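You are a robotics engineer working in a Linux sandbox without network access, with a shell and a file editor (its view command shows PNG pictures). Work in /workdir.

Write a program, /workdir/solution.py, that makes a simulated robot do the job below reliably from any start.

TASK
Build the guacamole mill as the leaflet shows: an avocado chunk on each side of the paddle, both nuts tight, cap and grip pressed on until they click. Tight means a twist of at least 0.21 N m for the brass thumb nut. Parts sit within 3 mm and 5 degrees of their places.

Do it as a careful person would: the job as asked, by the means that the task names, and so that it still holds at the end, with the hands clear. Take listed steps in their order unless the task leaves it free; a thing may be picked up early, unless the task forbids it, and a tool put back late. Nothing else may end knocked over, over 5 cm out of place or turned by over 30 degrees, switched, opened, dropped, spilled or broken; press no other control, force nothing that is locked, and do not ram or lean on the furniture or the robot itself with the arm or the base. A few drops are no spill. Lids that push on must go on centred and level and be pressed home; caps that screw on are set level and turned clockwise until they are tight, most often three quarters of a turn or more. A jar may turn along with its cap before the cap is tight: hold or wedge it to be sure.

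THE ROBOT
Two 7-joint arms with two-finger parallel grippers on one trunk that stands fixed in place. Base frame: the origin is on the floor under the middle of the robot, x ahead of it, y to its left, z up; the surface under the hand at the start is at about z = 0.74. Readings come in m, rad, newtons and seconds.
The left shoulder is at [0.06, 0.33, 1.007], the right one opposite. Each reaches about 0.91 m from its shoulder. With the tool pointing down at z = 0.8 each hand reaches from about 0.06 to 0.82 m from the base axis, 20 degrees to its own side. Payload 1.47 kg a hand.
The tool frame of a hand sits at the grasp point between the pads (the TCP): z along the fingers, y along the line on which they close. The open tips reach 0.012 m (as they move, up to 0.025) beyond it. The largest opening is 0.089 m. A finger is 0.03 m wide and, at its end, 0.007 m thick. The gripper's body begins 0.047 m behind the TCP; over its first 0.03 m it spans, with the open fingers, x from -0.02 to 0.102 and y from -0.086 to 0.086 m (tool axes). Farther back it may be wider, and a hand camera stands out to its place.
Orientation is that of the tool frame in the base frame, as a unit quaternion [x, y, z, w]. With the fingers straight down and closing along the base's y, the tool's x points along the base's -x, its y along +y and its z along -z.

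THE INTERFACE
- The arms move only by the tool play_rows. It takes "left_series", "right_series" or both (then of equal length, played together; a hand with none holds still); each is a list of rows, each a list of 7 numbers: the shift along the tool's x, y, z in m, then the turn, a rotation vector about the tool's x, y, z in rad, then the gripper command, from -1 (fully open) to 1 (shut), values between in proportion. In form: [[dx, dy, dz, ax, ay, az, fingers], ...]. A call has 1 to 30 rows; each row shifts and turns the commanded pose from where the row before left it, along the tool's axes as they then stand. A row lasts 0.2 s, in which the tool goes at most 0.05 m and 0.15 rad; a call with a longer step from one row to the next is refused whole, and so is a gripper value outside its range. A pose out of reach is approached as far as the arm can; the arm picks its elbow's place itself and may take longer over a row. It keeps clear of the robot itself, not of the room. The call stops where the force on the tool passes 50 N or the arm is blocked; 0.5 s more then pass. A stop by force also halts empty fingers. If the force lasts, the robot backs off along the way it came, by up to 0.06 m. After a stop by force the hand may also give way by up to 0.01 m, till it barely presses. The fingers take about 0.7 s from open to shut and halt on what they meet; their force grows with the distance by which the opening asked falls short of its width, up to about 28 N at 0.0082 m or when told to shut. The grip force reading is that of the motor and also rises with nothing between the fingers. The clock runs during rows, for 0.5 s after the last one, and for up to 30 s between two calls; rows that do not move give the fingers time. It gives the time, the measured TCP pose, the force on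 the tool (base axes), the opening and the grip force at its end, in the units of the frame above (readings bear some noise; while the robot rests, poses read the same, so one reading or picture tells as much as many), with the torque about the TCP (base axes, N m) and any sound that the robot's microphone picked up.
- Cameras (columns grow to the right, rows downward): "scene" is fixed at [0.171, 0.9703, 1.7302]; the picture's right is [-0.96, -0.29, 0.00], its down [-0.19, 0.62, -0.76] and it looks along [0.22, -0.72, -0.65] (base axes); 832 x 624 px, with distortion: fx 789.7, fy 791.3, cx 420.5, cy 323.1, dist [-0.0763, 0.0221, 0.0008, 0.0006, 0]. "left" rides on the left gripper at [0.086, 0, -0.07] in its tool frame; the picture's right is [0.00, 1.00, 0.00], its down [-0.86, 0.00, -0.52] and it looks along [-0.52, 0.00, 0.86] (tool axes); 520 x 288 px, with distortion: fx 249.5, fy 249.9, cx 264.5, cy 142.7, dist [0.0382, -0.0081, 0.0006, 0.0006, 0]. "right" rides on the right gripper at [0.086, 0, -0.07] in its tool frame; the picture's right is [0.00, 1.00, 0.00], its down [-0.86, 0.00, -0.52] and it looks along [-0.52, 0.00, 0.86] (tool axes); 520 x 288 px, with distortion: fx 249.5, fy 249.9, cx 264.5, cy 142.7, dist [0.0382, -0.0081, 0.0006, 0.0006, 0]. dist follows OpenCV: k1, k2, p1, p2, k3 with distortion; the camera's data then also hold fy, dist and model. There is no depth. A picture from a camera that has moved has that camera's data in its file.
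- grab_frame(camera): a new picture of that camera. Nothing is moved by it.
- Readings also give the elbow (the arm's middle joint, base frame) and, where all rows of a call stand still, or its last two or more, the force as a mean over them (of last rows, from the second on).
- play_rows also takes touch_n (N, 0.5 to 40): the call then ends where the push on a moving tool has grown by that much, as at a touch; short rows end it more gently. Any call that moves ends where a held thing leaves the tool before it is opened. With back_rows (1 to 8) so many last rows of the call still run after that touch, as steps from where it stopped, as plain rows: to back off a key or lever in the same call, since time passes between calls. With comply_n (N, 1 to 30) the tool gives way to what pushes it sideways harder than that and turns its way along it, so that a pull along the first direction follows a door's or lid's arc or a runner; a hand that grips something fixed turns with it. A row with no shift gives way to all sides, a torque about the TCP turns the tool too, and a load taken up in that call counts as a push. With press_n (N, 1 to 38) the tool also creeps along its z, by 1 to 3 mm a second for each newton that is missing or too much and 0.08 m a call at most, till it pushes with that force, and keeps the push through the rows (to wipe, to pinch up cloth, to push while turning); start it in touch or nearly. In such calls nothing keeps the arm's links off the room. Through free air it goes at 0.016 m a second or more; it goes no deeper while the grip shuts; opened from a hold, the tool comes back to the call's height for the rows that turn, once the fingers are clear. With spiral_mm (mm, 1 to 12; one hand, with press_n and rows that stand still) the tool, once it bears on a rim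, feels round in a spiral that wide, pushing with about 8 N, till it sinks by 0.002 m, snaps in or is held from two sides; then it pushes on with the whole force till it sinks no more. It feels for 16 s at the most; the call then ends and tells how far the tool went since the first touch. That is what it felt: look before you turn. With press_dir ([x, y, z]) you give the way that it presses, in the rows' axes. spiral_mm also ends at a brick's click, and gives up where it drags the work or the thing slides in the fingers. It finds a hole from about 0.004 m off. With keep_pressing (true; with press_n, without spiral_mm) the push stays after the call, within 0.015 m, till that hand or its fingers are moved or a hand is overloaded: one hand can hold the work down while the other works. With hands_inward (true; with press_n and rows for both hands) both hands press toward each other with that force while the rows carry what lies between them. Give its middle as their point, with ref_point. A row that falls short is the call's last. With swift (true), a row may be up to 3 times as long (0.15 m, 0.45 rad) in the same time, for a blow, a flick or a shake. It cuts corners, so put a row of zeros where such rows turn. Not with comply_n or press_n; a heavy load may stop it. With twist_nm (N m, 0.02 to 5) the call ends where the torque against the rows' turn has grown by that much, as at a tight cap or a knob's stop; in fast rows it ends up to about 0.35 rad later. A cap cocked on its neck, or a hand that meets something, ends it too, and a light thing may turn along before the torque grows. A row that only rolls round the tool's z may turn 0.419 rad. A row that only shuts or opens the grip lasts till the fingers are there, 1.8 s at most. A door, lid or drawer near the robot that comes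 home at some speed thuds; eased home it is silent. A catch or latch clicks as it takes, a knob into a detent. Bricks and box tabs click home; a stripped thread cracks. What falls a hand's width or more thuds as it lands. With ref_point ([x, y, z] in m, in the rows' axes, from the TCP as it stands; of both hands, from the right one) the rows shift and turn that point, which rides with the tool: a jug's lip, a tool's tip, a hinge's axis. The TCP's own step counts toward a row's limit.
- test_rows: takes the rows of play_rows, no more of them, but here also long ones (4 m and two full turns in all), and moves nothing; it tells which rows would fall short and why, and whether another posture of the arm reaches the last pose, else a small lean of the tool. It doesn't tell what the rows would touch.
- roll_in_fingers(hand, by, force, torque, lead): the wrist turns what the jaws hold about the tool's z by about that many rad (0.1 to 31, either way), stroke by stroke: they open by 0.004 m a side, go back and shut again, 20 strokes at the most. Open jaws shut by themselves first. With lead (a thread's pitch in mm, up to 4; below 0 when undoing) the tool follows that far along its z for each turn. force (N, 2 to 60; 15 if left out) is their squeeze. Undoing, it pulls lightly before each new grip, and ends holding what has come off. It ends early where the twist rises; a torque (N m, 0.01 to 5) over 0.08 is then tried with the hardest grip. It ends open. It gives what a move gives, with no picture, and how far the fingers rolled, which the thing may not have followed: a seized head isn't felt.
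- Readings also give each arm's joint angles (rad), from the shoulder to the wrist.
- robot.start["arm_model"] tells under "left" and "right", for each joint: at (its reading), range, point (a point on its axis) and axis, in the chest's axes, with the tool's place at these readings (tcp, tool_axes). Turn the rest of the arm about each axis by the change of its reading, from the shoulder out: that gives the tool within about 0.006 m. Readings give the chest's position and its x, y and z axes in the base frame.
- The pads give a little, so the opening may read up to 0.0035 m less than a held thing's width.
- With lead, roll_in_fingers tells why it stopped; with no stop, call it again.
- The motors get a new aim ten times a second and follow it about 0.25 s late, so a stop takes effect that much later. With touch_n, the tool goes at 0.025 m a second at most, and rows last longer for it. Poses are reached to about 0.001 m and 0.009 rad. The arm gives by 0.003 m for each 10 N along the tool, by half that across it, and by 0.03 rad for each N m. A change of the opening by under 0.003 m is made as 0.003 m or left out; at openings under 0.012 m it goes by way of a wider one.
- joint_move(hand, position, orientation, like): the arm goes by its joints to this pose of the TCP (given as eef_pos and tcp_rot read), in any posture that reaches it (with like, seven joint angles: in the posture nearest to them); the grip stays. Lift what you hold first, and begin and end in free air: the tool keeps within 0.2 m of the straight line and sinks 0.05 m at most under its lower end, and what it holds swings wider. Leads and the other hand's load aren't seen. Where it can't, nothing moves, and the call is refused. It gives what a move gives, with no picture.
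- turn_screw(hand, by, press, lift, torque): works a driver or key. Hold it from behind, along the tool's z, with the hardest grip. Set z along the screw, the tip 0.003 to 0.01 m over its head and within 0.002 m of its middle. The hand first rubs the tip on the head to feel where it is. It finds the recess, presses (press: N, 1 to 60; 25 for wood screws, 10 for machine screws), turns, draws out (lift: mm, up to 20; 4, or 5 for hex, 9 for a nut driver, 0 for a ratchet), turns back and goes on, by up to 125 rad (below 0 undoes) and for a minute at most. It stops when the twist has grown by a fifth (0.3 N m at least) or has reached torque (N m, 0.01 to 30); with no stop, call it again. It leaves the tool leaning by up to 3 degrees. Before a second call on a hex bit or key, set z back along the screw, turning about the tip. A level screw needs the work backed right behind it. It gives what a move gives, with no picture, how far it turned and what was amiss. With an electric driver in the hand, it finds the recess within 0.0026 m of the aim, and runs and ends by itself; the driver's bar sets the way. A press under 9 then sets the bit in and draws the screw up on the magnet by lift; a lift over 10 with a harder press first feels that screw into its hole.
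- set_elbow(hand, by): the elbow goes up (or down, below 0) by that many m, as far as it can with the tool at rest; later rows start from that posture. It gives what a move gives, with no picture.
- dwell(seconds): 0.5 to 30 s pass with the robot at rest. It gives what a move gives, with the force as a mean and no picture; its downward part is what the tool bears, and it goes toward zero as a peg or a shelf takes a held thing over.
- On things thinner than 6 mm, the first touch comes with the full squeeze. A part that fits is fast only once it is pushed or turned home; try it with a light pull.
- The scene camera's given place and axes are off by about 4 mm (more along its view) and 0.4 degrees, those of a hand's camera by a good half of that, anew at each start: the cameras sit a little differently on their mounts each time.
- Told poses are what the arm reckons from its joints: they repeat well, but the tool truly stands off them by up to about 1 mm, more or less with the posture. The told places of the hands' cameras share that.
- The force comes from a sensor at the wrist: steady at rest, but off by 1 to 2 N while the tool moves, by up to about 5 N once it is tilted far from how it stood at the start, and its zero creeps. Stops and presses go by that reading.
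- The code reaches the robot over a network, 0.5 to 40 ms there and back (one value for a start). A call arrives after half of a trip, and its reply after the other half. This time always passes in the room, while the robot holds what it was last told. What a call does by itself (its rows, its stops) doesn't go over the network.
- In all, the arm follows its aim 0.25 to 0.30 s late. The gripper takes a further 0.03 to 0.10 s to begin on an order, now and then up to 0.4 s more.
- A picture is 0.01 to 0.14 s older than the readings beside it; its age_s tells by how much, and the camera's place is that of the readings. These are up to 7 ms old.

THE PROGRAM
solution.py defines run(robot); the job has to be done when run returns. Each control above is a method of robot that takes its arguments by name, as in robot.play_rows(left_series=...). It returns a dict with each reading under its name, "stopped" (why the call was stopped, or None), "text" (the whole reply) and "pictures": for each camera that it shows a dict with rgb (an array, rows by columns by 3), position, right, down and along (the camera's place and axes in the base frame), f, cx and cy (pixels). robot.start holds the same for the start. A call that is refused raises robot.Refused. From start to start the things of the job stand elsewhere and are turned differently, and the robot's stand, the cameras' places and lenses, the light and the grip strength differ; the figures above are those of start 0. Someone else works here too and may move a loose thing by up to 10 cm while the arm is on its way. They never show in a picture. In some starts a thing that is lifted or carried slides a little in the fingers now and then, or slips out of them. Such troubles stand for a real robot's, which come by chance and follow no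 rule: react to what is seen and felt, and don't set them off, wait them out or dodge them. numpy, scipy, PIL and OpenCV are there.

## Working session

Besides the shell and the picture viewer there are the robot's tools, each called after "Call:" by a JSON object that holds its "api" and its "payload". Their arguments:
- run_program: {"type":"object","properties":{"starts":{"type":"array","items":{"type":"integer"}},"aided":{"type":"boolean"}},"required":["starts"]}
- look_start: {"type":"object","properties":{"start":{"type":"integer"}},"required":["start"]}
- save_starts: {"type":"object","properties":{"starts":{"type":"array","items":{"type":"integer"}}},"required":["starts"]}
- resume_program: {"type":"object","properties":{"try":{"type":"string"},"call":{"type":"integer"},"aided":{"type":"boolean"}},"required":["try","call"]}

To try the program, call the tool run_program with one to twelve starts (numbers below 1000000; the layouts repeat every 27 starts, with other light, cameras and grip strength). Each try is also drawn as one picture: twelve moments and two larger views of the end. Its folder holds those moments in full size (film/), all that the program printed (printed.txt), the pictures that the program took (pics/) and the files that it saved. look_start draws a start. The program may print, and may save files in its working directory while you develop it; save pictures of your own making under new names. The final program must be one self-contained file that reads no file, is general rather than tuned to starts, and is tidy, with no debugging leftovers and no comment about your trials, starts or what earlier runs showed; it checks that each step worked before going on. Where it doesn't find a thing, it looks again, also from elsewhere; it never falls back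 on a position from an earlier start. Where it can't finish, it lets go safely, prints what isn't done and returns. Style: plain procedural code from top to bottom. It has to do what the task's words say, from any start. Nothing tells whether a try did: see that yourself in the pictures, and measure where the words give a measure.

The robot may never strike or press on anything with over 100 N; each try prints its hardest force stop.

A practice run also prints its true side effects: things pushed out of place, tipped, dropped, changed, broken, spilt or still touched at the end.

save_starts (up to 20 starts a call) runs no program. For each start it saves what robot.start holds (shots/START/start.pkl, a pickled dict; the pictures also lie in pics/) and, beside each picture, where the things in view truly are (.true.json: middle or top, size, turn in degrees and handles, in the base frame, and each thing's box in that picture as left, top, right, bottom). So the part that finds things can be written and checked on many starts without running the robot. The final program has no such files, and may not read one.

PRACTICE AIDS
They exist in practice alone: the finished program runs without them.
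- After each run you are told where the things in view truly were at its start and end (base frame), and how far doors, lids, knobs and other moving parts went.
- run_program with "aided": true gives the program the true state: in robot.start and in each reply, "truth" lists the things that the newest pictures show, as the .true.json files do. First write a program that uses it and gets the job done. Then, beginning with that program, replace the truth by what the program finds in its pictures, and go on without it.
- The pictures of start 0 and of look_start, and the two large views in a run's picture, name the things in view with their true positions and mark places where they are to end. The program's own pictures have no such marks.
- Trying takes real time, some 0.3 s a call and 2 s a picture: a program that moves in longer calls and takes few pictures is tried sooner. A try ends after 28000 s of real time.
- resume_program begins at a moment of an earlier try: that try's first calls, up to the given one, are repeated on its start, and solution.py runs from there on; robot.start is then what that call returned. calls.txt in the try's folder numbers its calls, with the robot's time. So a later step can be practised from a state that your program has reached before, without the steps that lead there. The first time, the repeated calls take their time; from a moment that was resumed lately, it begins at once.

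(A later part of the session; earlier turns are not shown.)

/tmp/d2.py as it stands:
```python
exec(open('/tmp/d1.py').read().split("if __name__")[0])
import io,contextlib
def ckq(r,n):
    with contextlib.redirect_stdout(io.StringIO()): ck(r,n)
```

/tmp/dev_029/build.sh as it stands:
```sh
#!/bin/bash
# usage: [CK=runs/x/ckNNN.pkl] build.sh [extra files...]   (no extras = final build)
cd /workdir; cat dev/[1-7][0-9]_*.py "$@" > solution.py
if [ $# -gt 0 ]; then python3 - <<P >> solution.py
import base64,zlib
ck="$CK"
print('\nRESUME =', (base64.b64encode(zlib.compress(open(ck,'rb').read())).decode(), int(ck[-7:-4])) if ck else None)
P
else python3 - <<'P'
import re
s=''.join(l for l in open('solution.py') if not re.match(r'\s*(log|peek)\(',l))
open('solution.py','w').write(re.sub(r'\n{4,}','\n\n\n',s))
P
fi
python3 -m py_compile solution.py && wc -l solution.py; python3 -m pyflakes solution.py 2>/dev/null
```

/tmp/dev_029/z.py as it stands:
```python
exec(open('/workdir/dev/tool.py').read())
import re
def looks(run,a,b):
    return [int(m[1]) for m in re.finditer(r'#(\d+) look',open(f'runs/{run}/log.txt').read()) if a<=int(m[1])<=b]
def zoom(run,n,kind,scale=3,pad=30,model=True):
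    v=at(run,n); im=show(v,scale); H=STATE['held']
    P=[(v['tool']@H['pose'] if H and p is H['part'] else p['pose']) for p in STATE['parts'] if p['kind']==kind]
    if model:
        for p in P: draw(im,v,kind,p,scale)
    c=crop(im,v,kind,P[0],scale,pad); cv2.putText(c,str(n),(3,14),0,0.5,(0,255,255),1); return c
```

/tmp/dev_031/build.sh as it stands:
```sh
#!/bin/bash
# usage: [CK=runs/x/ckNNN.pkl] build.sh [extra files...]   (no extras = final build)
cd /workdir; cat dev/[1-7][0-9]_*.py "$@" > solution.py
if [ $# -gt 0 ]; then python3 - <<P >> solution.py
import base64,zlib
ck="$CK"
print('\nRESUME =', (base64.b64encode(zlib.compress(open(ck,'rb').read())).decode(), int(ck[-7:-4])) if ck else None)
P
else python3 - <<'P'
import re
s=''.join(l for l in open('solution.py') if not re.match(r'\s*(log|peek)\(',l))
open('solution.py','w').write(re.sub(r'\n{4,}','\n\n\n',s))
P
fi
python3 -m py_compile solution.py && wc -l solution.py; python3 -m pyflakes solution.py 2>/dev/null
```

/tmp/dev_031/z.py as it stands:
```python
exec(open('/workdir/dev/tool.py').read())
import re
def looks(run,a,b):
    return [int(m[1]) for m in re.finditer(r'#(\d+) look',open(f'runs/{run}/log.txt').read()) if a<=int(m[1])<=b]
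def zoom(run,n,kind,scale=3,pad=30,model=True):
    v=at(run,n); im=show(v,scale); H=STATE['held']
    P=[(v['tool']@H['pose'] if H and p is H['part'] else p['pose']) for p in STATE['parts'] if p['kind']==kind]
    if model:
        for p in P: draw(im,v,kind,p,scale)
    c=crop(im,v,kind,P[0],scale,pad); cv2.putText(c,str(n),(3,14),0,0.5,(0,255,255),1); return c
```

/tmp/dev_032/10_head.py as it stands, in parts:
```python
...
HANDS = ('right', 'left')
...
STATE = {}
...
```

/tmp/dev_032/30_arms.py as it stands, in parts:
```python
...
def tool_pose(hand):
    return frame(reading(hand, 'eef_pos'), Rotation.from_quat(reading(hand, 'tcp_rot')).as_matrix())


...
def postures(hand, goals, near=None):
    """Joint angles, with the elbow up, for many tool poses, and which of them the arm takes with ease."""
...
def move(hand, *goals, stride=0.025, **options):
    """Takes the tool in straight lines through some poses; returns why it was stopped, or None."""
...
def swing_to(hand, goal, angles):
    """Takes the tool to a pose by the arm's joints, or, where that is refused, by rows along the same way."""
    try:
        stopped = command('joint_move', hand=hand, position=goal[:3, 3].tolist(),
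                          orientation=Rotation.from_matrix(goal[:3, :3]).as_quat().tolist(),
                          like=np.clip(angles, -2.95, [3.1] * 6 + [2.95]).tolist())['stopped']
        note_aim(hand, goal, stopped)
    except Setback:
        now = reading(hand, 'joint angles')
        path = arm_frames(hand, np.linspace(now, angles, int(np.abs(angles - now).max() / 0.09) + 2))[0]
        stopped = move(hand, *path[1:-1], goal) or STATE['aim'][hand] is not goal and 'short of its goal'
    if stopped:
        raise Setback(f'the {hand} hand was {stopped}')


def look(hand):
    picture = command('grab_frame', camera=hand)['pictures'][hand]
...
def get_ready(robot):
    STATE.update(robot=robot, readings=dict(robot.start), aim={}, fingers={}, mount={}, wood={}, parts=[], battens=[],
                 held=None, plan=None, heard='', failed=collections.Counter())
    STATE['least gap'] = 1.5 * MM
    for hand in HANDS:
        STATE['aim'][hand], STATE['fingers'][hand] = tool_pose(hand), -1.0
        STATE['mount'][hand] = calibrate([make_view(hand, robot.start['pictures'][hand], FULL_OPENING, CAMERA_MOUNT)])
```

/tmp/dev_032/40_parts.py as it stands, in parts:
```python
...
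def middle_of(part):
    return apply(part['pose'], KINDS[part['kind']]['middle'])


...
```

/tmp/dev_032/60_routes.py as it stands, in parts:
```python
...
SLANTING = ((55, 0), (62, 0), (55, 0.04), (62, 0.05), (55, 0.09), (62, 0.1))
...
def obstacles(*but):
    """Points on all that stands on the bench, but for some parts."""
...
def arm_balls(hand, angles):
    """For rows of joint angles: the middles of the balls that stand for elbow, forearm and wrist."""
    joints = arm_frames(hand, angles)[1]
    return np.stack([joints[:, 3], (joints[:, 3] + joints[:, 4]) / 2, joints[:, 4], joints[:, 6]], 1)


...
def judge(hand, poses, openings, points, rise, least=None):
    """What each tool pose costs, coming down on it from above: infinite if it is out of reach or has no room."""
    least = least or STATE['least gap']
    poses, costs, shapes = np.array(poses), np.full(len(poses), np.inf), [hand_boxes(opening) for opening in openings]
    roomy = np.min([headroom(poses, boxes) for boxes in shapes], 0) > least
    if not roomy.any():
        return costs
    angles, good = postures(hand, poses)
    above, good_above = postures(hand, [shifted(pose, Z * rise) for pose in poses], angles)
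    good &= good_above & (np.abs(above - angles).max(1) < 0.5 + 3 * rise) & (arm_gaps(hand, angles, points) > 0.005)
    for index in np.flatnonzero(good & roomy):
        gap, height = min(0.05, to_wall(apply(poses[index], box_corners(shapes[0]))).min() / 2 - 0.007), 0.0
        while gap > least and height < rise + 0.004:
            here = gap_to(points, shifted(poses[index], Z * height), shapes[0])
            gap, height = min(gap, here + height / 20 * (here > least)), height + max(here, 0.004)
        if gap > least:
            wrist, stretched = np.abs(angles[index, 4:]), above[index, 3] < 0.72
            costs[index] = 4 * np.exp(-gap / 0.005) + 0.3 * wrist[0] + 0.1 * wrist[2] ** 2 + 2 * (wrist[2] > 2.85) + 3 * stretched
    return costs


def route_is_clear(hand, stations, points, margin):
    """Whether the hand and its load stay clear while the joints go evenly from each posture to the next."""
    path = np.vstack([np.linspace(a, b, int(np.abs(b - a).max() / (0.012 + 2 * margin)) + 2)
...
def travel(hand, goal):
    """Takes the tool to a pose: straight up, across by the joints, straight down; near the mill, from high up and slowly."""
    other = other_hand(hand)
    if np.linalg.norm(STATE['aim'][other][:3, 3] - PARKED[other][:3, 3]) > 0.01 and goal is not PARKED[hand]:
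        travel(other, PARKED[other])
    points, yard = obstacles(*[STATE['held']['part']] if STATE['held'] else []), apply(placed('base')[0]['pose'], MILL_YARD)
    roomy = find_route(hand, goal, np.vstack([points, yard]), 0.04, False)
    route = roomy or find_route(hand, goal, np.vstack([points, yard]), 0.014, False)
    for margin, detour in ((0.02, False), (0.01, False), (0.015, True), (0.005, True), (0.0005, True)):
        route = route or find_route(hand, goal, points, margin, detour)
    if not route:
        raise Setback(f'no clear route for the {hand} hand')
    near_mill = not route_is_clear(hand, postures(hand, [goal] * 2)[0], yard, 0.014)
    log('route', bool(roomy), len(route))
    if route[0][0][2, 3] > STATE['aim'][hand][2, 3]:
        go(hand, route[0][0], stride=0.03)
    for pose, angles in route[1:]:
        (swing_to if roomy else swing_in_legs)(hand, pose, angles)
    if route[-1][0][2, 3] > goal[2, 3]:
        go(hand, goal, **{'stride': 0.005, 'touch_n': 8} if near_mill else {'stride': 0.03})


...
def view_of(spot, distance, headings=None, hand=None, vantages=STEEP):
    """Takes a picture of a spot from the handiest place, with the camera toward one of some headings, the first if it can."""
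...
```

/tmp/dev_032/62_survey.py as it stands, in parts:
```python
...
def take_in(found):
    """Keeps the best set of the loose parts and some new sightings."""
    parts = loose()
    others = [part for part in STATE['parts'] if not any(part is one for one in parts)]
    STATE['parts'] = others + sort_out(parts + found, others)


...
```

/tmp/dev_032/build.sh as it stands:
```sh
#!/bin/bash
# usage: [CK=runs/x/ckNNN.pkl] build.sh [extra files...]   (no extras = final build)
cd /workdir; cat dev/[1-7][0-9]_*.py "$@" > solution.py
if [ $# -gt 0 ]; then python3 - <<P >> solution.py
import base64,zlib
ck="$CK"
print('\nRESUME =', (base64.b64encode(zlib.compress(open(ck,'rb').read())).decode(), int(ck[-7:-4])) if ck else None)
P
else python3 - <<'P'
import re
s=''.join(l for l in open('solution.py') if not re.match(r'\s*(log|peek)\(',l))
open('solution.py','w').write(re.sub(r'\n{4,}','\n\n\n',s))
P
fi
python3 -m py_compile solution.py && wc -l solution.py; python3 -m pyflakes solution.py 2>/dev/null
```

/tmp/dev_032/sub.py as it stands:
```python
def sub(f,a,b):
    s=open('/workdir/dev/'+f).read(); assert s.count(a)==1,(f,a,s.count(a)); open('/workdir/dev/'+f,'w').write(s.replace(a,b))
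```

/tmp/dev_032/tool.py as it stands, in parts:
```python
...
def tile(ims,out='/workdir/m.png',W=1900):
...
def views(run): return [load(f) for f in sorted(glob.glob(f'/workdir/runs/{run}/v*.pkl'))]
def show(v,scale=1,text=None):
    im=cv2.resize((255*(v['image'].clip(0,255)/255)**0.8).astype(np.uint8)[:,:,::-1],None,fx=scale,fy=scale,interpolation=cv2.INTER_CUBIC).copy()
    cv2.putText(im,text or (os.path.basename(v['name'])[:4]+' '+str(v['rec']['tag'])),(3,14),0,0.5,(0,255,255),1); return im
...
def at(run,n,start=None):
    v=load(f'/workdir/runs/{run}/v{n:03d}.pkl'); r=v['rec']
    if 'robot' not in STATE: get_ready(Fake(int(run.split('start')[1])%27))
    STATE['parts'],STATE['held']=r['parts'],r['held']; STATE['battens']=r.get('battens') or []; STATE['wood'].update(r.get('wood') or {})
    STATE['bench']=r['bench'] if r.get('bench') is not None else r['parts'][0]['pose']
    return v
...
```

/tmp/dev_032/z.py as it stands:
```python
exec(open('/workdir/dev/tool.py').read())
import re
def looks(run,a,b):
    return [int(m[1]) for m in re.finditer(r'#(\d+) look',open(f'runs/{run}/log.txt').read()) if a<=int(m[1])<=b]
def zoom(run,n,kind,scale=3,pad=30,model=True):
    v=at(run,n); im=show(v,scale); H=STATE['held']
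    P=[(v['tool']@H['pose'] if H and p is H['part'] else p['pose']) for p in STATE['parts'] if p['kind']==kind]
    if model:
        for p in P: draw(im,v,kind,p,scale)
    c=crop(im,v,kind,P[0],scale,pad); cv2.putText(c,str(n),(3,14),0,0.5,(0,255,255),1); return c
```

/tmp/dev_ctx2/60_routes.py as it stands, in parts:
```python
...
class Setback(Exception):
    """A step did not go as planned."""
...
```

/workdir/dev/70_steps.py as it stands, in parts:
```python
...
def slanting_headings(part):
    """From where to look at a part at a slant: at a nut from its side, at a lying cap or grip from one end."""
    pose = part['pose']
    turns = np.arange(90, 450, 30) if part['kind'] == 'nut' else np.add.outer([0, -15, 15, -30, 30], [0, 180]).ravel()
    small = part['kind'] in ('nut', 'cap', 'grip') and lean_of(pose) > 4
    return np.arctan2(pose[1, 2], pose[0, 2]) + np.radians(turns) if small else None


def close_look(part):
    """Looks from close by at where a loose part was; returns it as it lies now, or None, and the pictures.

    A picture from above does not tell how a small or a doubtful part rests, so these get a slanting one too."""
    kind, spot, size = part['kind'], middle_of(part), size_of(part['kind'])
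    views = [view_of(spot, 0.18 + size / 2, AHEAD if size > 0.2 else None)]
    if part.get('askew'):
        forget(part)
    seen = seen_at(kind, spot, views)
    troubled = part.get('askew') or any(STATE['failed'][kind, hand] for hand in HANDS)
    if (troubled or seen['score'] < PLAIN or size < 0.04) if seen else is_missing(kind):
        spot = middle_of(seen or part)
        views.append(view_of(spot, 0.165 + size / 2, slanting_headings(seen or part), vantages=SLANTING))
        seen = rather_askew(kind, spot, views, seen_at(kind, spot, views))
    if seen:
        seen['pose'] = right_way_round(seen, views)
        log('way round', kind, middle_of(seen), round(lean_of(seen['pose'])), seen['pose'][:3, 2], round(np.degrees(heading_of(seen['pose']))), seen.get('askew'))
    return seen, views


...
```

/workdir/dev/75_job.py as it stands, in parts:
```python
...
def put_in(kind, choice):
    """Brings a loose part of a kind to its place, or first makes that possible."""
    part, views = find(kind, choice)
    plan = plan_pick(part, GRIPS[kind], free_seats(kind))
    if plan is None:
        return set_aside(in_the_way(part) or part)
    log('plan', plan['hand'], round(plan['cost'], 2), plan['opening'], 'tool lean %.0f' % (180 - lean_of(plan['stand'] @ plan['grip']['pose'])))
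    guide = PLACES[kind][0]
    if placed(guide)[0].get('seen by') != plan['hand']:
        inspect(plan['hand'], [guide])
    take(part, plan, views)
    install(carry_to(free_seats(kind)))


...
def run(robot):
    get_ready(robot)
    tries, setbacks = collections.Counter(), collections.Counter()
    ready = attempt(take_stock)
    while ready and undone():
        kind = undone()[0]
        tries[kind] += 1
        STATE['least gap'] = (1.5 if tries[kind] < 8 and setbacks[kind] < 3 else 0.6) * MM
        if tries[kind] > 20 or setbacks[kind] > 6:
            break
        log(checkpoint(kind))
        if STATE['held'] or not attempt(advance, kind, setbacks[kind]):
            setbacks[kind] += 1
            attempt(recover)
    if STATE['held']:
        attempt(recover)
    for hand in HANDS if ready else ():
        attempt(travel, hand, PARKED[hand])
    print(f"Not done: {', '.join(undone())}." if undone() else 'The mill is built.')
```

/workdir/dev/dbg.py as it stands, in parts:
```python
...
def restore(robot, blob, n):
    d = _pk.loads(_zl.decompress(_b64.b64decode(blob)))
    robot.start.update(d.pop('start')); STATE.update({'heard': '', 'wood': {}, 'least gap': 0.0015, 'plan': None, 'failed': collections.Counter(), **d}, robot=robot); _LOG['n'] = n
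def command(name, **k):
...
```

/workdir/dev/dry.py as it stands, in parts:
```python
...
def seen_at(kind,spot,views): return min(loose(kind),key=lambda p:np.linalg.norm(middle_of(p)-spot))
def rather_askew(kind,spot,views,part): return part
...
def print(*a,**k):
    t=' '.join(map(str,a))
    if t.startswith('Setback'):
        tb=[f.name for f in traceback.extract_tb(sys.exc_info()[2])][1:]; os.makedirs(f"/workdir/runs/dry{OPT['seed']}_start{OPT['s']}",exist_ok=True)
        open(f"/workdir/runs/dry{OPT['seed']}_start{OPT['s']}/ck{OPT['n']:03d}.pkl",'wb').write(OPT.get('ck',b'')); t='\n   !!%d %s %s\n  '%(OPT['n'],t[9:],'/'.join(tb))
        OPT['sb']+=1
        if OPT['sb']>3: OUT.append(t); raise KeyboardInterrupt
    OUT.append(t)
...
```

```bash
cd /workdir; cat /tmp/a0.txt; sed -n 640,662p runs/032_start290/log.txt | cut -c1-330; echo; sed -n 1040,1064p runs/032_start292/log.txt | cut -c1-330; grep -c REFUSED runs/03[12]_*/log.txt | tr '\n' ' '
```

```text
 737.3 #392 play r {'touch_n': 4} [ 0.5564 -0.5483  0.7911] F [0.1, -0.2, -0.3] T [0.01, -0.01, 0.0] w 0.0256 0.0  
 739.2 #393 play r {'touch_n': 4} [ 0.5566 -0.5493  0.7714] F [0.0, -0.1, -0.1] T [0.01, -0.02, 0.0] w 0.0256 0.1  
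 740.3 #394 play r  [ 0.5567 -0.5493  0.7716] F [0.0, -0.1, 0.3] T [0.02, -0.01, 0.0] w 0.0184 27.9  
 740.3 #395 look right
 740.3 in hand 0.79 [-0.0005 -0.0003  0.001 ] [-0.  -0.1  0.2] [0.65]
 741.7 #396 play r  [ 0.5562 -0.5491  0.7832] F [0.1, -0.2, -0.4] T [0.01, 0.0, 0.0] w 0.0184 27.7  
 743.0 #397 play r  [ 0.5564 -0.5482  0.8315] F [0.0, -0.3, -0.6] T [0.0, -0.02, 0.01] w 0.0184 28.3  
 743.0 route False 2
 745.8 #398 join r  [ 0.6296 -0.5015  0.843 ] F [0.0, -0.2, -0.8] T [0.02, 0.0, -0.01] w 0.0184 27.9  
 747.2 #399 join r  [ 0.6809 -0.3776  0.8709] F [0.0, 0.2, -0.5] T [-0.01, -0.01, 0.01] w 0.0184 28.4  
 748.5 #400 join r  [ 0.6599 -0.254   0.9459] F [-0.5, 0.4, -0.2] T [-0.04, -0.04, -0.03] w 0.0184 27.4  
 748.5 #401 joint_move REFUSED the robot refused a call: it found no way there; nothing moved
 749.9 #402 play r  [ 0.624  -0.2251  0.9781] F [0.1, 0.2, -0.4] T [0.0, 0.01, 0.01] w 0.0184 28.0  {'right hand out of reach, approached as far as the arm can': 'row 4 (row 4: joint 4 at its end (1 is at the shoulder); short by 0.008 m and 0.035 rad)'}
 749.9 SETBACK the right hand was short of its goal 
 749.9 #403 look right
 749.9 #404 look left
 749.9 #405 look right
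 749.9 in hand 0.96 [ 0.0006  0.0001 -0.0007] [0.  0.8 0. ] [ 0.7   0.54 -0.03 -0.08  0.78]
 749.9 route False 2
 751.7 #406 join r  [ 0.6771 -0.299   0.9079] F [0.0, 0.0, -0.7] T [0.01, -0.02, -0.01] w 0.0184 28.2  
 753.8 #407 join r  [ 0.6667 -0.4069  0.8601] F [0.1, 0.3, -0.5] T [-0.02, 0.01, 0.0] w 0.0184 27.6  
 755.1 #408 join r  [ 0.6198 -0.5051  0.8438] F [-0.3, -0.9, -0.4] T [0.07, -0.03, -0.02] w 0.0184 28.1  
 756.4 #409 join r  [ 0.5559 -0.5475  0.8328] F [0.1, -0.5, -0.5] T [0.06, 0.0, -0.01] w 0.0184 28.4  

1443.3 #628 play r  [ 0.3261 -0.245   0.9786] F [-0.2, -0.2, 0.6] T [0.03, -0.06, 0.0] w 0.0319 0.1  
1445.9 #629 join r  [ 0.3103 -0.2508  0.9536] F [-0.2, 0.0, 0.1] T [0.0, -0.04, 0.01] w 0.0319 0.1  
1447.5 #630 play r  [ 0.3094 -0.2508  0.8276] F [-0.3, -0.1, 0.5] T [0.01, -0.08, 0.0] w 0.0319 0.1  
1448.5 #631 play r  [ 0.3103 -0.251   0.8288] F [-0.4, -0.4, 0.1] T [0.06, -0.09, 0.0] w 0.024 0.1  
1448.5 #632 look right
1448.5 hover cap 0.94 [-0.0001  0.      0.    ] 90
1449.5 #633 play r  [ 0.31   -0.2506  0.8132] F [-0.1, -0.1, 0.0] T [0.03, -0.04, 0.0] w 0.024 0.0  
1451.5 #634 play r {'touch_n': 4} [ 0.3098 -0.2507  0.7882] F [0.0, 0.1, 0.4] T [-0.01, -0.02, 0.0] w 0.024 0.1  
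1453.5 #635 play r {'touch_n': 4} [ 0.3101 -0.2505  0.7679] F [-0.1, 0.0, 0.1] T [0.01, -0.03, 0.01] w 0.024 0.1  
1454.5 #636 play r  [ 0.31   -0.2505  0.7679] F [-0.3, 0.0, 0.0] T [0.0, -0.05, 0.01] w 0.0184 27.7  
1454.5 #637 look right
1454.5 in hand 0.9 [-0.0001 -0.0001 -0.0003] [-0. -0. -0.] [0.74]
1456.0 #638 play r  [ 0.3098 -0.2507  0.7803] F [-0.3, 0.0, -0.2] T [-0.01, -0.07, 0.02] w 0.0184 27.7  
1457.3 #639 play r  [ 0.3094 -0.2507  0.8281] F [-0.4, 0.1, -0.5] T [-0.02, -0.08, 0.01] w 0.0184 28.3  
1457.3 route True 2
1459.4 #640 play r  [ 0.3097 -0.2509  0.9274] F [0.1, 0.1, -0.3] T [-0.02, -0.01, 0.01] w 0.0184 28.0  
1459.4 #641 joint_move REFUSED the robot refused a call: it found no way there; nothing moved
1466.1 #642 play r  [ 0.3379 -0.2872  0.8884] F [-0.3, 0.4, -0.6] T [0.02, -0.07, -0.08] w 0.0184 27.9  {'right hand out of reach, approached as far as the arm can': "row 30 (row 30: the arm would meet the robot's body; short by 0.012 m and 0.087 rad)"}
1466.8 #643 play r  [ 0.3379 -0.2873  0.8883] F [-0.3, 0.3, -0.5] T [0.0, -0.05, -0.06] w 0.0184 28.6  {'right hand out of reach, approached as far as the arm can': "row 1 (row 1: the arm would meet the robot's body; short by 0.013 m and 0.087 rad)"}
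1466.8 SETBACK the right hand was short of its goal 
1466.8 #644 look right
1466.8 #645 look left
1466.8 #646 look right
1466.8 in hand 1.0 [0.0001 0.0002 0.    ] [ 0.1 -0.1  0. ] [ 0.88  0.21  0.03 -0.05  0.8 ]
1466.8 route True 2
runs/031_start271/log.txt:0 runs/031_start272/log.txt:0 runs/031_start274/log.txt:0 runs/031_start276/log.txt:0 runs/031_start277/log.txt:1 runs/031_start278/log.txt:0 runs/031_start279/log.txt:0 runs/031_start280/log.txt:0 runs/031_start283/log.txt:1 runs/031_start285/log.txt:0 runs/031_start286/log.txt:2 runs/031_start287/log.txt:1 runs/032_start289/log.txt:1 runs/032_start290/log.txt:2 runs/032_start291/log.txt:0 runs/032_start292/log.txt:8 runs/032_start293/log.txt:0 runs/032_start294/log.txt:0 runs/032_start295/log.txt:1 runs/032_start300/log.txt:1 runs/032_start302/log.txt:0 runs/032_start305/log.txt:0 runs/032_start312/log.txt:1 runs/032_start314/log.txt:0 
```

```bash
cd /workdir; grep -A1 REFUSED runs/03[12]_*/log.txt | grep -v "^--" | cut -c10-300 | sed 's/the robot refused a call//; s/F \[.*T \[[^]]*\]//; s/log.txt//; s/right hand out of reach, approached as far as the arm can//'; grep -n "SETBACK\|=====\|aside \|plan " runs/032_start292/log.txt | tail -32 | cut -c1-120;  sed -n 662,700p runs/032_start290/log.txt | cut -c1-200 | grep -v look
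```

```text
start277/:1575.2 #750 joint_move REFUSED : it found no way there; nothing moved
start277/-1581.8 #751 play l  [ 0.5478 -0.1353  0.9923]  w 0.0259 26.2  
start283/: 306.0 #157 joint_move REFUSED : it found no way there; nothing moved
start283/- 312.6 #158 play r  [ 0.6083 -0.3108  0.8767]  w 0.0255 27.3  
start286/: 666.9 #347 joint_move REFUSED : it found no way there; nothing moved
start286/- 672.5 #348 play r  [ 0.5918 -0.0533  1.0446]  w 0.0403 3.7  
start286/:1890.7 #906 joint_move REFUSED : it found no way there; nothing moved
start286/-1897.3 #907 play r  [ 0.6071 -0.1491  1.0314]  w 0.0256 28.3  
start287/: 752.5 #412 joint_move REFUSED : it found no way there; nothing moved
start287/- 760.4 #413 play r  [ 0.7861 -0.2239  0.9573]  w 0.0184 25.2  
start289/:1581.8 #674 joint_move REFUSED : it found no way there; nothing moved
start289/-1588.5 #675 play r  [ 0.4148 -0.1424  1.0522]  w 0.0251 25.1  
start290/: 748.5 #401 joint_move REFUSED : it found no way there; nothing moved
start290/- 749.9 #402 play r  [ 0.624  -0.2251  0.9781]  w 0.0184 28.0  {'': 'row 4 (row 4: joint 4 at its end (1 is at the shoulder); short by 0.008 m and 0.035 rad)'}
start290/: 864.7 #476 joint_move REFUSED : it found no way there; nothing moved
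start290/- 871.2 #477 play r  [ 0.6472 -0.2797  1.0604]  w 0.0184 27.7  
start292/: 161.3 #81 joint_move REFUSED : it found no way there; nothing moved
start292/- 163.7 #82 play r  [ 0.5759 -0.2242  1.0353]  w 0.0184 27.8  
start292/:1459.4 #641 joint_move REFUSED : it found no way there; nothing moved
start292/-1466.1 #642 play r  [ 0.3379 -0.2872  0.8884]  w 0.0184 27.9  {'': "row 30 (row 30: the arm would meet the robot's body; short by 0.012 m and 0.087 rad)"}
start292/:1468.1 #648 joint_move REFUSED : it found no way there; nothing moved
start292/-1475.0 #649 play r  [ 0.2664 -0.2629  0.9082]  w 0.0184 27.9  
start292/:1566.3 #688 joint_move REFUSED : it found no way there; nothing moved
start292/-1573.0 #689 play r  [ 0.3447 -0.301   0.8766]  w 0.0184 28.3  
start292/:1576.2 #695 joint_move REFUSED : it found no way there; nothing moved
start292/-1582.8 #696 play r  [ 0.2742 -0.2625  0.8846]  w 0.0184 28.5  
start292/:1674.7 #735 joint_move REFUSED : it found no way there; nothing moved
start292/-1681.3 #736 play r  [ 0.3452 -0.2987  0.8773]  w 0.0184 27.4  
start292/:1684.2 #742 joint_move REFUSED : it found no way there; nothing moved
start292/-1690.8 #743 play r  [ 0.2709 -0.2509  0.8852]  w 0.0184 28.2  
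start292/:1958.2 #850 joint_move REFUSED : it found no way there; nothing moved
start292/-1964.8 #851 play l  [0.3781 0.3164 0.8969]  w 0.0184 27.4  
start295/: 816.5 #439 joint_move REFUSED : it found no way there; nothing moved
start295/- 823.1 #440 play r  [ 0.7292 -0.2498  1.0615]  w 0.0183 27.5  
start300/: 351.6 #181 joint_move REFUSED : it found no way there; nothing moved
start300/- 358.1 #182 play l  [0.5489 0.2382 0.9798]  w 0.0887 0.0  
start312/:2069.4 #967 joint_move REFUSED : it found no way there; nothing moved
start312/-2076.0 #968 play r  [0.4859 0.0281 1.0759]  w 0.0256 27.6  
866:1119.3 SETBACK the fingers did not close on the nut as they should 
869:1119.3 ===== nut checkpoint 532 real 93529
885:1128.3 plan right 3.65 0.051000000000000004 tool lean 0
939:1319.9 ===== nut checkpoint 573 real 94006
950:1322.7 ===== crank checkpoint 576 real 94010
958:1333.7 plan right 1.68 0.046 tool lean 0
994:1379.5 ===== crank checkpoint 606 real 94085
1003:1383.8 ===== cap checkpoint 609 real 94090
1038:1434.0 aside cap right 12.32 0.024
1059:1466.8 SETBACK the right hand was short of its goal 
1076:1488.1 ===== cap checkpoint 656 real 94244
1111:1540.8 aside cap right 13.45 0.024
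1132:1575.0 SETBACK the right hand was short of its goal 
1149:1594.1 ===== cap checkpoint 703 real 94390
1184:1646.8 aside cap right 15.04 0.024
1205:1683.0 SETBACK the right hand was short of its goal 
1222:1702.2 ===== cap checkpoint 750 real 94556
1256:1749.0 aside cap right 15.46 0.024
1285:1798.4 ===== cap checkpoint 789 real 94679
1320:1851.7 aside cap left 8.65 0.04
1349:1906.3 ===== cap checkpoint 830 real 94818
1372:1930.8 aside cap left 9.07 0.04
1400:1978.8 ===== cap checkpoint 859 real 94922
1415:1995.0 plan left 3.51 0.04 tool lean 15
1459:2037.4 ===== cap checkpoint 895 real 95007
1468:2039.7 ===== grip checkpoint 897 real 95011
1499:2079.8 aside grip right 7.92 0.032
1531:2126.5 ===== grip checkpoint 935 real 95130
1547:2141.8 plan right 0.74 0.048 tool lean 0
1588:2186.4 ===== grip checkpoint 971 real 95191
1612:2216.2 ===== crank checkpoint 988 real 95240
1621:2221.3 ===== grip checkpoint 991 real 95246
 756.4 #409 join r  [ 0.5559 -0.5475  0.8328] F [0.1, -0.5, -0.5] T [0.06, 0.0, -0.01] w 0.0184 28.4  
 758.0 #410 play r  [ 0.5562 -0.5474  0.7979] F [0.0, -0.1, -0.4] T [0.0, -0.01, 0.01] w 0.0184 27.8  
 760.5 #411 play r {'touch_n': 4} [ 0.5561 -0.5483  0.7722] F [0.6, -2.6, 0.4] T [-0.04, 0.0, 0.01] w 0.0184 27.8  
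 760.5 height -0.0005 [ 0.0001 -0.0002] False
 761.4 #412 play r  [ 0.5563 -0.5471  0.7717] F [0.1, -0.3, -0.1] T [0.02, 0.0, 0.0] w 0.0276 0.1  
 763.1 #413 play r  [ 0.5557 -0.5471  0.7918] F [0.1, -0.3, -0.3] T [0.02, 0.0, 0.0] w 0.0276 0.1  
 764.2 #414 play r  [ 0.556  -0.5478  0.8319] F [-0.1, 0.1, -0.5] T [-0.05, -0.01, 0.01] w 0.0276 0.0  
 764.2 ===== short spacer checkpoint 414 real 92871
 764.2 route True 2
 765.8 #415 join r  [ 0.5342 -0.5287  0.8555] F [-0.2, -0.2, -0.2] T [0.02, -0.04, 0.02] w 0.0276 0.1  
 765.8 route True 2
 769.9 #417 join r  [ 0.5719 -0.5485  0.8456] F [-0.1, 0.0, -0.2] T [0.0, -0.03, 0.01] w 0.0276 0.0  
 769.9 to beat 0.81
 769.9 way round short spacer [ 0.5537 -0.5605  0.7493] 90 [ 0.2027  0.9792 -0.0017] 78 None
 769.9 plan right 5.39 0.026000000000000002 tool lean 15
 769.9 route True 2
 777.1 #419 play r  [ 0.5714 -0.5486  1.0203] F [-0.4, 0.0, -0.8] T [0.0, -0.07, 0.0] w 0.0276 0.0  
 780.5 #420 join r  [ 0.4792 -0.099   1.0501] F [-0.1, 0.0, -0.2] T [0.0, -0.05, 0.0] w 0.0276 0.1  
 781.2 #421 play r  [ 0.4793 -0.0989  1.0255] F [-0.2, 0.0, 0.0] T [-0.01, -0.04, -0.01] w 0.0276 0.0  
 781.2 measure deck 0.91 [ 0.5153 -0.0984  0.8498] [-0.0009  0.0003  0.0001] -179.7
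 781.2 measure paddle 0.88 [ 0.5161 -0.0975  0.8508] [ 0.0003 -0.0002 -0.    ] 0.2
 781.2 route False 2
 783.5 #423 join r  [ 0.5413 -0.2008  1.0248] F [-0.3, -0.1, -0.3] T [0.0, -0.07, 0.01] w 0.0276 0.1  
 784.4 #424 join r  [ 0.5758 -0.3162  1.0213] F [-0.1, -0.1, 0.2] T [0.01, -0.03, 0.01] w 0.0276 0.0  
 785.4 #425 join r  [ 0.5802 -0.4369  1.0131] F [-0.1, 0.1, -0.1] T [-0.01, -0.02, -0.01] w 0.0276 0.1  
 786.5 #426 join r  [ 0.5545 -0.5542  1.0048] F [0.0, 0.3, -0.4] T [-0.06, -0.01, 0.0] w 0.0276 0.2  
 789.0 #427 play r  [ 0.5551 -0.5553  0.8295] F [-0.1, -0.1, -0.4] T [0.0, -0.03, 0.0] w 0.0276 0.1  
 790.2 #428 play r  [ 0.5551 -0.5553  0.8295] F [-0.1, -0.1, -0.4] T [0.0, -0.03, 0.01] w 0.0248 0.0  
 790.2 hover short spacer 0.91 [ 0.0001 -0.0001  0.0002] 90
 791.2 #430 play r  [ 0.555  -0.5552  0.8151] F [-0.1, -0.1, -0.2] T [0.01, -0.02, 0.01] w 0.0248 0.0  
 793.1 #431 play r {'touch_n': 4} [ 0.5548 -0.5551  0.7898] F [0.0, -0.1, -0.3] T [-0.01, -0.01, 0.0] w 0.0248 0.1  
 795.0 #432 play r {'touch_n': 4} [ 0.5552 -0.5553  0.7697] F [-0.3, 0.0, 0.5] T [0.02, -0.01, -0.01] w 0.0248 0.1  
 795.9 #433 play r  [ 0.5553 -0.5554  0.7698] F [0.1, -0.3, 0.0] T [0.02, -0.04, -0.01] w 0.0184 28.2  
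```

```bash
cd /workdir; cat /tmp/a0.txt; cat > /tmp/b.py <<'E'
exec(open('/tmp/d2.py').read())
for run,ns in (('032_start292',(644,691,738)),('032_start290',(403,))):
  for n in ns:
    try: v=at(run,n)
    except Exception as e: print(e); continue
    t=v['tool']; print(t[:3,3],t[:3,2],t[:3,0]); 
    why('right',[t],[0.018],obstacles(STATE['held']['part']),0.0)
    print(arm_balls('right',postures('right',[t])[0])[0].round(3))
print(STATE['robot'].start['arm_model']['right']['range'])
E
python3 /tmp/b.py; grep -h "out of reach" runs/0[23]*/log.txt | grep -o "(row [^)]*)\?[^)]*)" | sed 's/row [0-9]*: //; s/short by.*//' | sort | uniq -c
```

```text
[ 0.3379 -0.2879  0.888 ] [ 0.5569  0.8062 -0.1997] [-0.2086  0.3685  0.9059]
   hd  120 tilt 78 False False [-0.94  0.61  0.    2.8  -1.84 -1.29 -0.65] dq 0.00 arm 0.031 head 0.1114 gap 0.0500 box 0
[[ 0.185 -0.5    1.216]
 [ 0.181 -0.494  1.041]
 [ 0.176 -0.488  0.865]
 [ 0.254 -0.409  0.918]]
[ 0.363  -0.368   0.8726] [ 0.8723  0.4882 -0.027 ] [-0.041   0.1281  0.9909]
   hd  108 tilt 88 True True [-1.05  0.1   0.    2.99  1.58  1.54  3.06] dq 0.00 arm 0.012 head 0.0898 gap 0.0500 box 0
[[ 0.101 -0.401  1.293]
 [ 0.124 -0.443  1.124]
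 [ 0.148 -0.484  0.955]
 [ 0.232 -0.441  0.877]]
[ 0.3634 -0.3585  0.8741] [ 0.8522  0.5224 -0.0294] [-0.0533  0.1427  0.9883]
   hd  110 tilt 88 True True [-1.02  0.09  0.    2.99  1.57  1.54  3.06] dq 0.00 arm 0.013 head 0.0818 gap 0.0500 box 0
[[ 0.101 -0.397  1.294]
 [ 0.127 -0.44   1.126]
 [ 0.153 -0.482  0.957]
 [ 0.236 -0.437  0.879]]
[ 0.6241 -0.225   0.9783] [-0.4672  0.6654 -0.5822] [ 0.0557 -0.635  -0.7705]
   hd  -85 tilt 54 True True [-0.12  0.94  0.    0.79  0.74  2.03  1.28] dq 0.00 arm 0.174 head 0.1858 gap 0.0500 box 0
[[ 0.326 -0.362  1.137]
 [ 0.5   -0.383  1.147]
 [ 0.674 -0.404  1.157]
 [ 0.694 -0.325  1.065]]
[[-3.05433, 3.05433], [-2.02458, 2.05949], [-3.05433, 3.05433], [-0.05236, 3.15905], [-3.05433, 3.05433], [-1.65806, 3.10669], [-3.05433, 3.05433]]
      1 (joint 4 at its end (1 is at the shoulder); 
      5 (joint 7 at its end (1 is at the shoulder); 
      1 (the arm is stretched; 
      5 (the arm would meet the other arm; 
      2 (the arm would meet the robot's body; 
```

```bash
cd /workdir; cat > /tmp/e4.py <<'E'
exec(open('/workdir/dev/sub.py').read())
sub('30_arms.py', """        stopped = move(hand, *path[1:-1], goal) or STATE['aim'][hand] is not goal and 'short of its goal'
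    if stopped:
""", """        stopped = move(hand, *path[1:-1], goal)
        if not stopped and np.linalg.norm((tool_pose(hand) - goal)[:3, 3]) > 0.012:
            STATE['missed'][hand].append(goal)
            stopped = 'short of its goal'
    if stopped:
""")
sub('30_arms.py', "held=None, plan=None, heard='', failed=collections.Counter())", "held=None, plan=None, heard='', failed=collections.Counter(), missed={hand: [] for hand in HANDS})")
sub('60_routes.py', """    if not route:
        raise Setback""", """    if not route:
        STATE['missed'][hand].append(goal)
        raise Setback""")
sub('60_routes.py', """ + 2 * (wrist[2] > 2.85) + 3 * stretched
    return costs
""", """ + 2 * (wrist[2] > 2.85) + 3 * stretched
    for goal in STATE['missed'][hand]:
        alike = np.einsum('nij,ij->n', poses[:, :3, :3], goal[:3, :3]) > 2.4
        costs += 4 * (alike & (np.linalg.norm(poses[:, :2, 3] - goal[:2, 3], axis=1) < 0.12))
    return costs
""")
sub('60_routes.py', '''"""What each tool pose costs, coming down on it from above: infinite if it is out of reach or has no room."""''',
'''"""What each tool pose costs, coming down on it from above: infinite if it is out of reach or has no room.

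    Poses like one to which the arm did not find its way cost more."""''')
sub('75_job.py', """    if plan is None:
        raise Setback(f'there is no way to take hold of the {kind} again')
    if kind in ('nut', 'crank', 'cap'):""", """    if plan is None and kind in ('nut', 'cap'):
        raise Setback(f'there is no way to take hold of the {kind} again')
    if plan is None:
        print(f'The {kind} stays a little off its place.')
        part['home'] = True
    elif kind in ('nut', 'crank', 'cap'):""")
sub('75_job.py', "if tries[kind] > 20 or setbacks[kind] > 6:", "if tries[kind] > 28 or setbacks[kind] > 9:")
sub('dbg.py', "'failed': collections.Counter(),", "'failed': collections.Counter(), 'missed': {h: [] for h in HANDS},")
E
python3 /tmp/e4.py; cat /tmp/a0.txt; ps aux | grep dry | head -3; sed -n 225,245p runs/032_start295/log.txt | cut -c1-200; grep -n "cap\|=====" runs/032_start295/log.txt | sed -n 1,30p | cut -c1-150
```

```text
agent    16956  0.0  0.0   7696  3232 ?        S    11:29   0:00 timeout 550 python3 dev/dry.py 032_start302@652
agent    17077  0.0  0.0   4320  2672 ?        S    11:31   0:00 grep dry
 264.6 #132 play r {'touch_n': 8} [ 0.5092 -0.2184  0.8445] F [0.7, -0.1, 1.1] T [-0.01, 0.15, 0.04] w 0.0144 0.1  
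 264.6 #133 look right
 264.6 close look cap [(0.93, array([ 0.5418, -0.1986,  0.761 ]), 0)]
 264.6 route True 2
 267.2 #134 play r  [ 0.5082 -0.2183  1.0448] F [0.4, -0.3, 0.8] T [-0.01, 0.11, 0.04] w 0.0144 0.1  
 269.4 #135 join r  [ 0.5501 -0.2035  1.0401] F [0.3, -0.1, 0.2] T [0.04, 0.04, 0.0] w 0.0144 0.0  
 276.0 #136 play r {'touch_n': 8} [ 0.5488 -0.2032  0.8896] F [0.4, -0.1, 0.1] T [0.04, 0.06, 0.02] w 0.0144 0.2  
 278.6 #137 play r {'touch_n': 8} [ 0.5484 -0.2026  0.8388] F [0.4, 0.1, 0.2] T [-0.01, 0.05, 0.01] w 0.0144 0.0  
 278.6 #138 look right
 278.6 close look cap [(0.4, array([ 0.5417, -0.1986,  0.761 ]), 0)]
 278.6 to beat 0
 278.6 askew []
 278.6 SETBACK there is no way to move the cap aside 
 278.6 #139 look right
 278.6 #140 look left
 278.6 ===== deck checkpoint 140 real 92145
 278.6 route True 2
 287.3 #141 play r  [ 0.5482 -0.203   1.0389] F [0.4, 0.1, -0.3] T [0.01, 0.05, 0.01] w 0.0144 0.0  
 288.9 #142 join r  [ 0.4572 -0.0504  1.0543] F [0.5, -0.2, 1.1] T [0.05, 0.14, 0.02] w 0.0144 0.0  
 293.5 #143 play r {'touch_n': 8} [ 0.4572 -0.0504  0.9532] F [0.5, -0.1, 1.2] T [0.02, 0.13, 0.01] w 0.0144 0.0  
 293.5 #144 look right
45:  34.1 cap 0.67 [ 0.5412 -0.2001  0.761 ] 0
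48:  34.1 ===== long spacer checkpoint 21 real 91763
100: 107.8 ===== long spacer checkpoint 54 real 91885
109: 118.0 ===== long spacer checkpoint 58 real 91898
155: 179.7 ===== long spacer checkpoint 88 real 91994
165: 189.9 ===== bowl checkpoint 92 real 92007
211: 241.6 ===== bowl checkpoint 124 real 92092
220: 248.6 ===== deck checkpoint 128 real 92102
227: 264.6 close look cap [(0.93, array([ 0.5418, -0.1986,  0.761 ]), 0)]
234: 278.6 close look cap [(0.4, array([ 0.5417, -0.1986,  0.761 ]), 0)]
237: 278.6 SETBACK there is no way to move the cap aside 
240: 278.6 ===== deck checkpoint 140 real 92145
281: 343.8 ===== deck checkpoint 170 real 92244
336: 414.9 ===== deck checkpoint 207 real 92343
344: 422.7 ===== hopper checkpoint 211 real 92353
386: 465.7 ===== hopper checkpoint 239 real 92428
395: 471.8 ===== sieve checkpoint 243 real 92436
440: 533.0 ===== sieve checkpoint 274 real 92522
447: 535.4 ===== paddle checkpoint 276 real 92525
500: 593.9 ===== paddle checkpoint 311 real 92606
509: 597.9 ===== chunk checkpoint 315 real 92612
555: 664.2 ===== chunk checkpoint 347 real 92699
565: 674.8 ===== chunk checkpoint 351 real 92711
613: 732.7 ===== chunk checkpoint 385 real 92797
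622: 735.5 ===== short spacer checkpoint 387 real 92801
669: 787.5 ===== short spacer checkpoint 418 real 92882
679: 791.2 ===== short spacer checkpoint 422 real 92887
726: 852.5 ===== short spacer checkpoint 453 real 92996
737: 858.2 ===== bridge checkpoint 457 real 93004
790: 907.7 ===== bridge checkpoint 491 real 93094
```

```bash
cd /workdir; grep -n "^def tile\|^def show\|^def draw\|^def crop\|^def zoom\|^def looks" -A3 dev/tool.py dev/z.py | cut -c1-220 | head -40; python3 - <<'E'
exec(open('/workdir/dev/z.py').read())
tile([show(at('032_start295',n),1,str(n)) for n in (133,138)])
E
```

```text
dev/tool.py:23:def tile(ims,out='/workdir/m.png',W=1900):
dev/tool.py-24-    rows=[[]];x=0
dev/tool.py-25-    for i in ims:
dev/tool.py-26-        if x+i.shape[1]>W and rows[-1]: rows.append([]);x=0
--
dev/tool.py:40:def show(v,scale=1,text=None):
dev/tool.py-41-    im=cv2.resize((255*(v['image'].clip(0,255)/255)**0.8).astype(np.uint8)[:,:,::-1],None,fx=scale,fy=scale,interpolation=cv2.INTER_CUBIC).copy()
dev/tool.py-42-    cv2.putText(im,text or (os.path.basename(v['name'])[:4]+' '+str(v['rec']['tag'])),(3,14),0,0.5,(0,255,255),1); return im
dev/tool.py-43-def tri(*pairs):
--
dev/tool.py:53:def draw(im,v,kind,pose,scale,col=(0,255,0)):
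dev/tool.py-54-    for c,sp,px,n in contours(v,kind,pose):
dev/tool.py-55-        for p in px: cv2.circle(im,tuple(np.round(((p+.5)*scale-.5)*16).astype(int).tolist()),10,col,-1,cv2.LINE_AA,4)
dev/tool.py:56:def crop(im,v,kind,pose,scale,pad=14):
dev/tool.py-57-    p=project(v,apply(pose,KINDS[kind]['body'])); lo=np.maximum((p.min(0)-pad)*scale,0).astype(int); hi=np.maximum((p.max(0)+pad)*scale,1).astype(int); return im[lo[1]:hi[1],lo[0]:hi[0]].copy()
dev/tool.py-58-def surveys():
dev/tool.py-59-    out={}
--
dev/z.py:3:def looks(run,a,b):
dev/z.py-4-    return [int(m[1]) for m in re.finditer(r'#(\d+) look',open(f'runs/{run}/log.txt').read()) if a<=int(m[1])<=b]
dev/z.py:5:def zoom(run,n,kind,scale=3,pad=30,model=True):
dev/z.py-6-    v=at(run,n); im=show(v,scale); H=STATE['held']
dev/z.py-7-    P=[(v['tool']@H['pose'] if H and p is H['part'] else p['pose']) for p in STATE['parts'] if p['kind']==kind]
dev/z.py-8-    if model:
```

View /workdir/m.png

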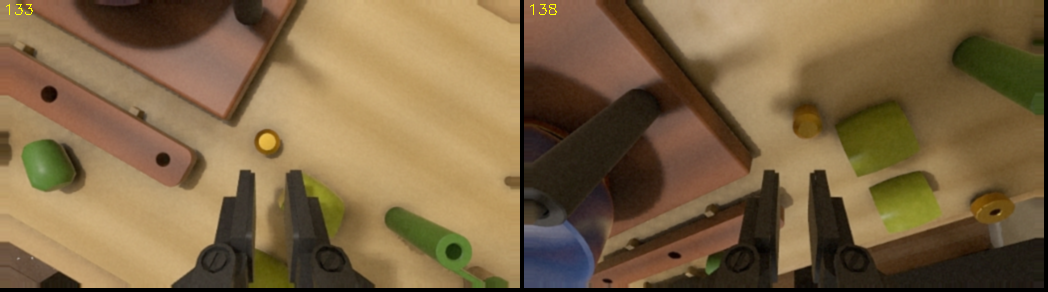

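```bash
cd /workdir; grep -n "^SURE\|PLAIN =\|SEEN =" dev/[1-7]*.py; grep -n "def sort_out" -A26 dev/50_seeing.py; cat /tmp/a0.txt
```

```text
dev/50_seeing.py:6:SEEN, SURE, PLAIN = 0.3, 0.45, 0.7
340:def sort_out(found, known):
341-    """Of some sightings, the best set in which none overlaps another or a known part and no kind is too many."""
342-    found = [part for part in found
343-             if not any(overlap(part, other) for other in known if other['kind'] == part['kind'] or not part.get('askew'))]
344-    found.sort(key=lambda part: -part['score'])
345-    kinds, clash = [part['kind'] for part in found], functools.cache(lambda a, b: overlap(found[a], found[b]))
346-
347-    def greedy(order):
348-        taken = []
349-        for index in order:
350-            room = KINDS[kinds[index]]['count'] - sum(other['kind'] == kinds[index] for other in known)
351-            if sum(kinds[other] == kinds[index] for other in taken) < room and not any(clash(index, other) for other in taken):
352-                taken.append(index)
353-        return taken
354-
355-    best = greedy(range(len(found)))
356-    for first in sorted(kinds.index(kind) for kind in set(kinds)):
357-        best = max(best, greedy([first, *best, *range(len(found))]), key=lambda taken: sum(found[k]['score'] - 0.3 for k in taken))
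358-    return [found[index] for index in best]
5:0 119s >nut:r28.0 >nut:r19.7@12 >nut:r7.6@12 nut:r2.1 cra:r1.6 >gri:r7.3 gri:l0.7 >cap:r17.3 >cap:l5.9@9 cap:l2.4 The mill is built.
```

```bash
cd /workdir; python3 - <<'E'
exec(open('/workdir/dev/sub.py').read())
sub('70_steps.py', """        spot = middle_of(seen or part)
        views.append(view_of(spot, 0.165 + size / 2, slanting_headings(seen or part), vantages=SLANTING))
        seen = rather_askew(kind, spot, views, seen_at(kind, spot, views))
""", """        spot, first = middle_of(seen or part), dict(seen or {'score': 0})
        views.append(view_of(spot, 0.165 + size / 2, slanting_headings(seen or part), vantages=SLANTING))
        seen = rather_askew(kind, spot, views, seen_at(kind, spot, views))
        if not seen and first['score'] > 0.85 and not troubled:
            seen = first
            take_in([seen])
""")
E
(OMP_NUM_THREADS=1 timeout 570 python3 dev/dry.py 032_start292 032_start312 > /tmp/a0.txt 2>&1 & OMP_NUM_THREADS=1 timeout 570 python3 dev/dry.py 032_start293 032_start305 > /tmp/a1.txt 2>&1; wait); cat /tmp/a0.txt /tmp/a1.txt
```

```text
22:0 108s lon:r1.3@60 lon:r3.1 bow:r0.9 >bri:r4.8 dec:l1.1 hop:l0.8 sie:r3.6 pad:r0.5 chu:r5.6@9 chu:r7.1@9 sho:r1.0@60 sho:r3.4 bri:r0.8 nut:r2.3 nut:r2.1 cra:r1.3 >gri:r7.9 gri:r0.7 cap:r3.6 The mill is built.
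15:0 174s lon:r1.3@60 lon:r1.3@60 bow:r0.9 >bri:r2.4 >cap:r2.2 dec:l1.2 hop:l0.8 sie:r3.6 pad:r0.5 chu:r7.0@5 chu:r6.5@9 sho:r1.0@60 sho:r4.4@20 bri:r1.2 nut:r2.0 nut:r2.0 cra:r1.2 >gri:r8.1 gri:l3.4 cap:r2.4 The mill is built.
23:0 100s lon:r1.3@60 lon:r1.3@60 bow:r0.9 >bri:r5.0 dec:l1.8 hop:l0.8 sie:l2.6 pad:r0.5 chu:r6.4@9 chu:r6.6@9 sho:r1.0@60 sho:r1.0@60 bri:r0.8 nut:r2.1 nut:r2.1 cra:r1.3 gri:r0.8 cap:r2.6 The mill is built.
8:0 144s lon:r1.3@60 lon:r1.5@60 bow:r0.9 >bri:l5.9 dec:l1.2 hop:l0.8 sie:l2.6 pad:r0.4 chu:r5.7@9 chu:r6.2@9 sho:r1.0@60 sho:r3.0 bri:l1.5 nut:r2.0 nut:r2.1 cra:r1.1 >gri:l8.7 gri:r1.7 cap:r2.5 The mill is built.
```

```bash
cd /workdir; dev/build.sh; grep -n "log(\|peek(\|_tb" solution.py; awk 'length>140' solution.py | wc -l; awk 'length>130' solution.py | wc -l; dev/build.sh dev/dbg.py; rm -rf /tmp/dev_033; cp -r dev /tmp/dev_033; df -h /workdir | tail -1; du -sh runs
```

```text
2262 solution.py
207:    return edge_rows(view, spots, pixels, normals, reach, -np.log(view['image'].mean(2) + 10))
519:        logs = np.log(cv2.GaussianBlur(view['image'], (0, 0), 0.6) + 6)
0
13
2341 solution.py
/dev/vda        252G  8.3G   73G  11% /
6.6G	runs
```

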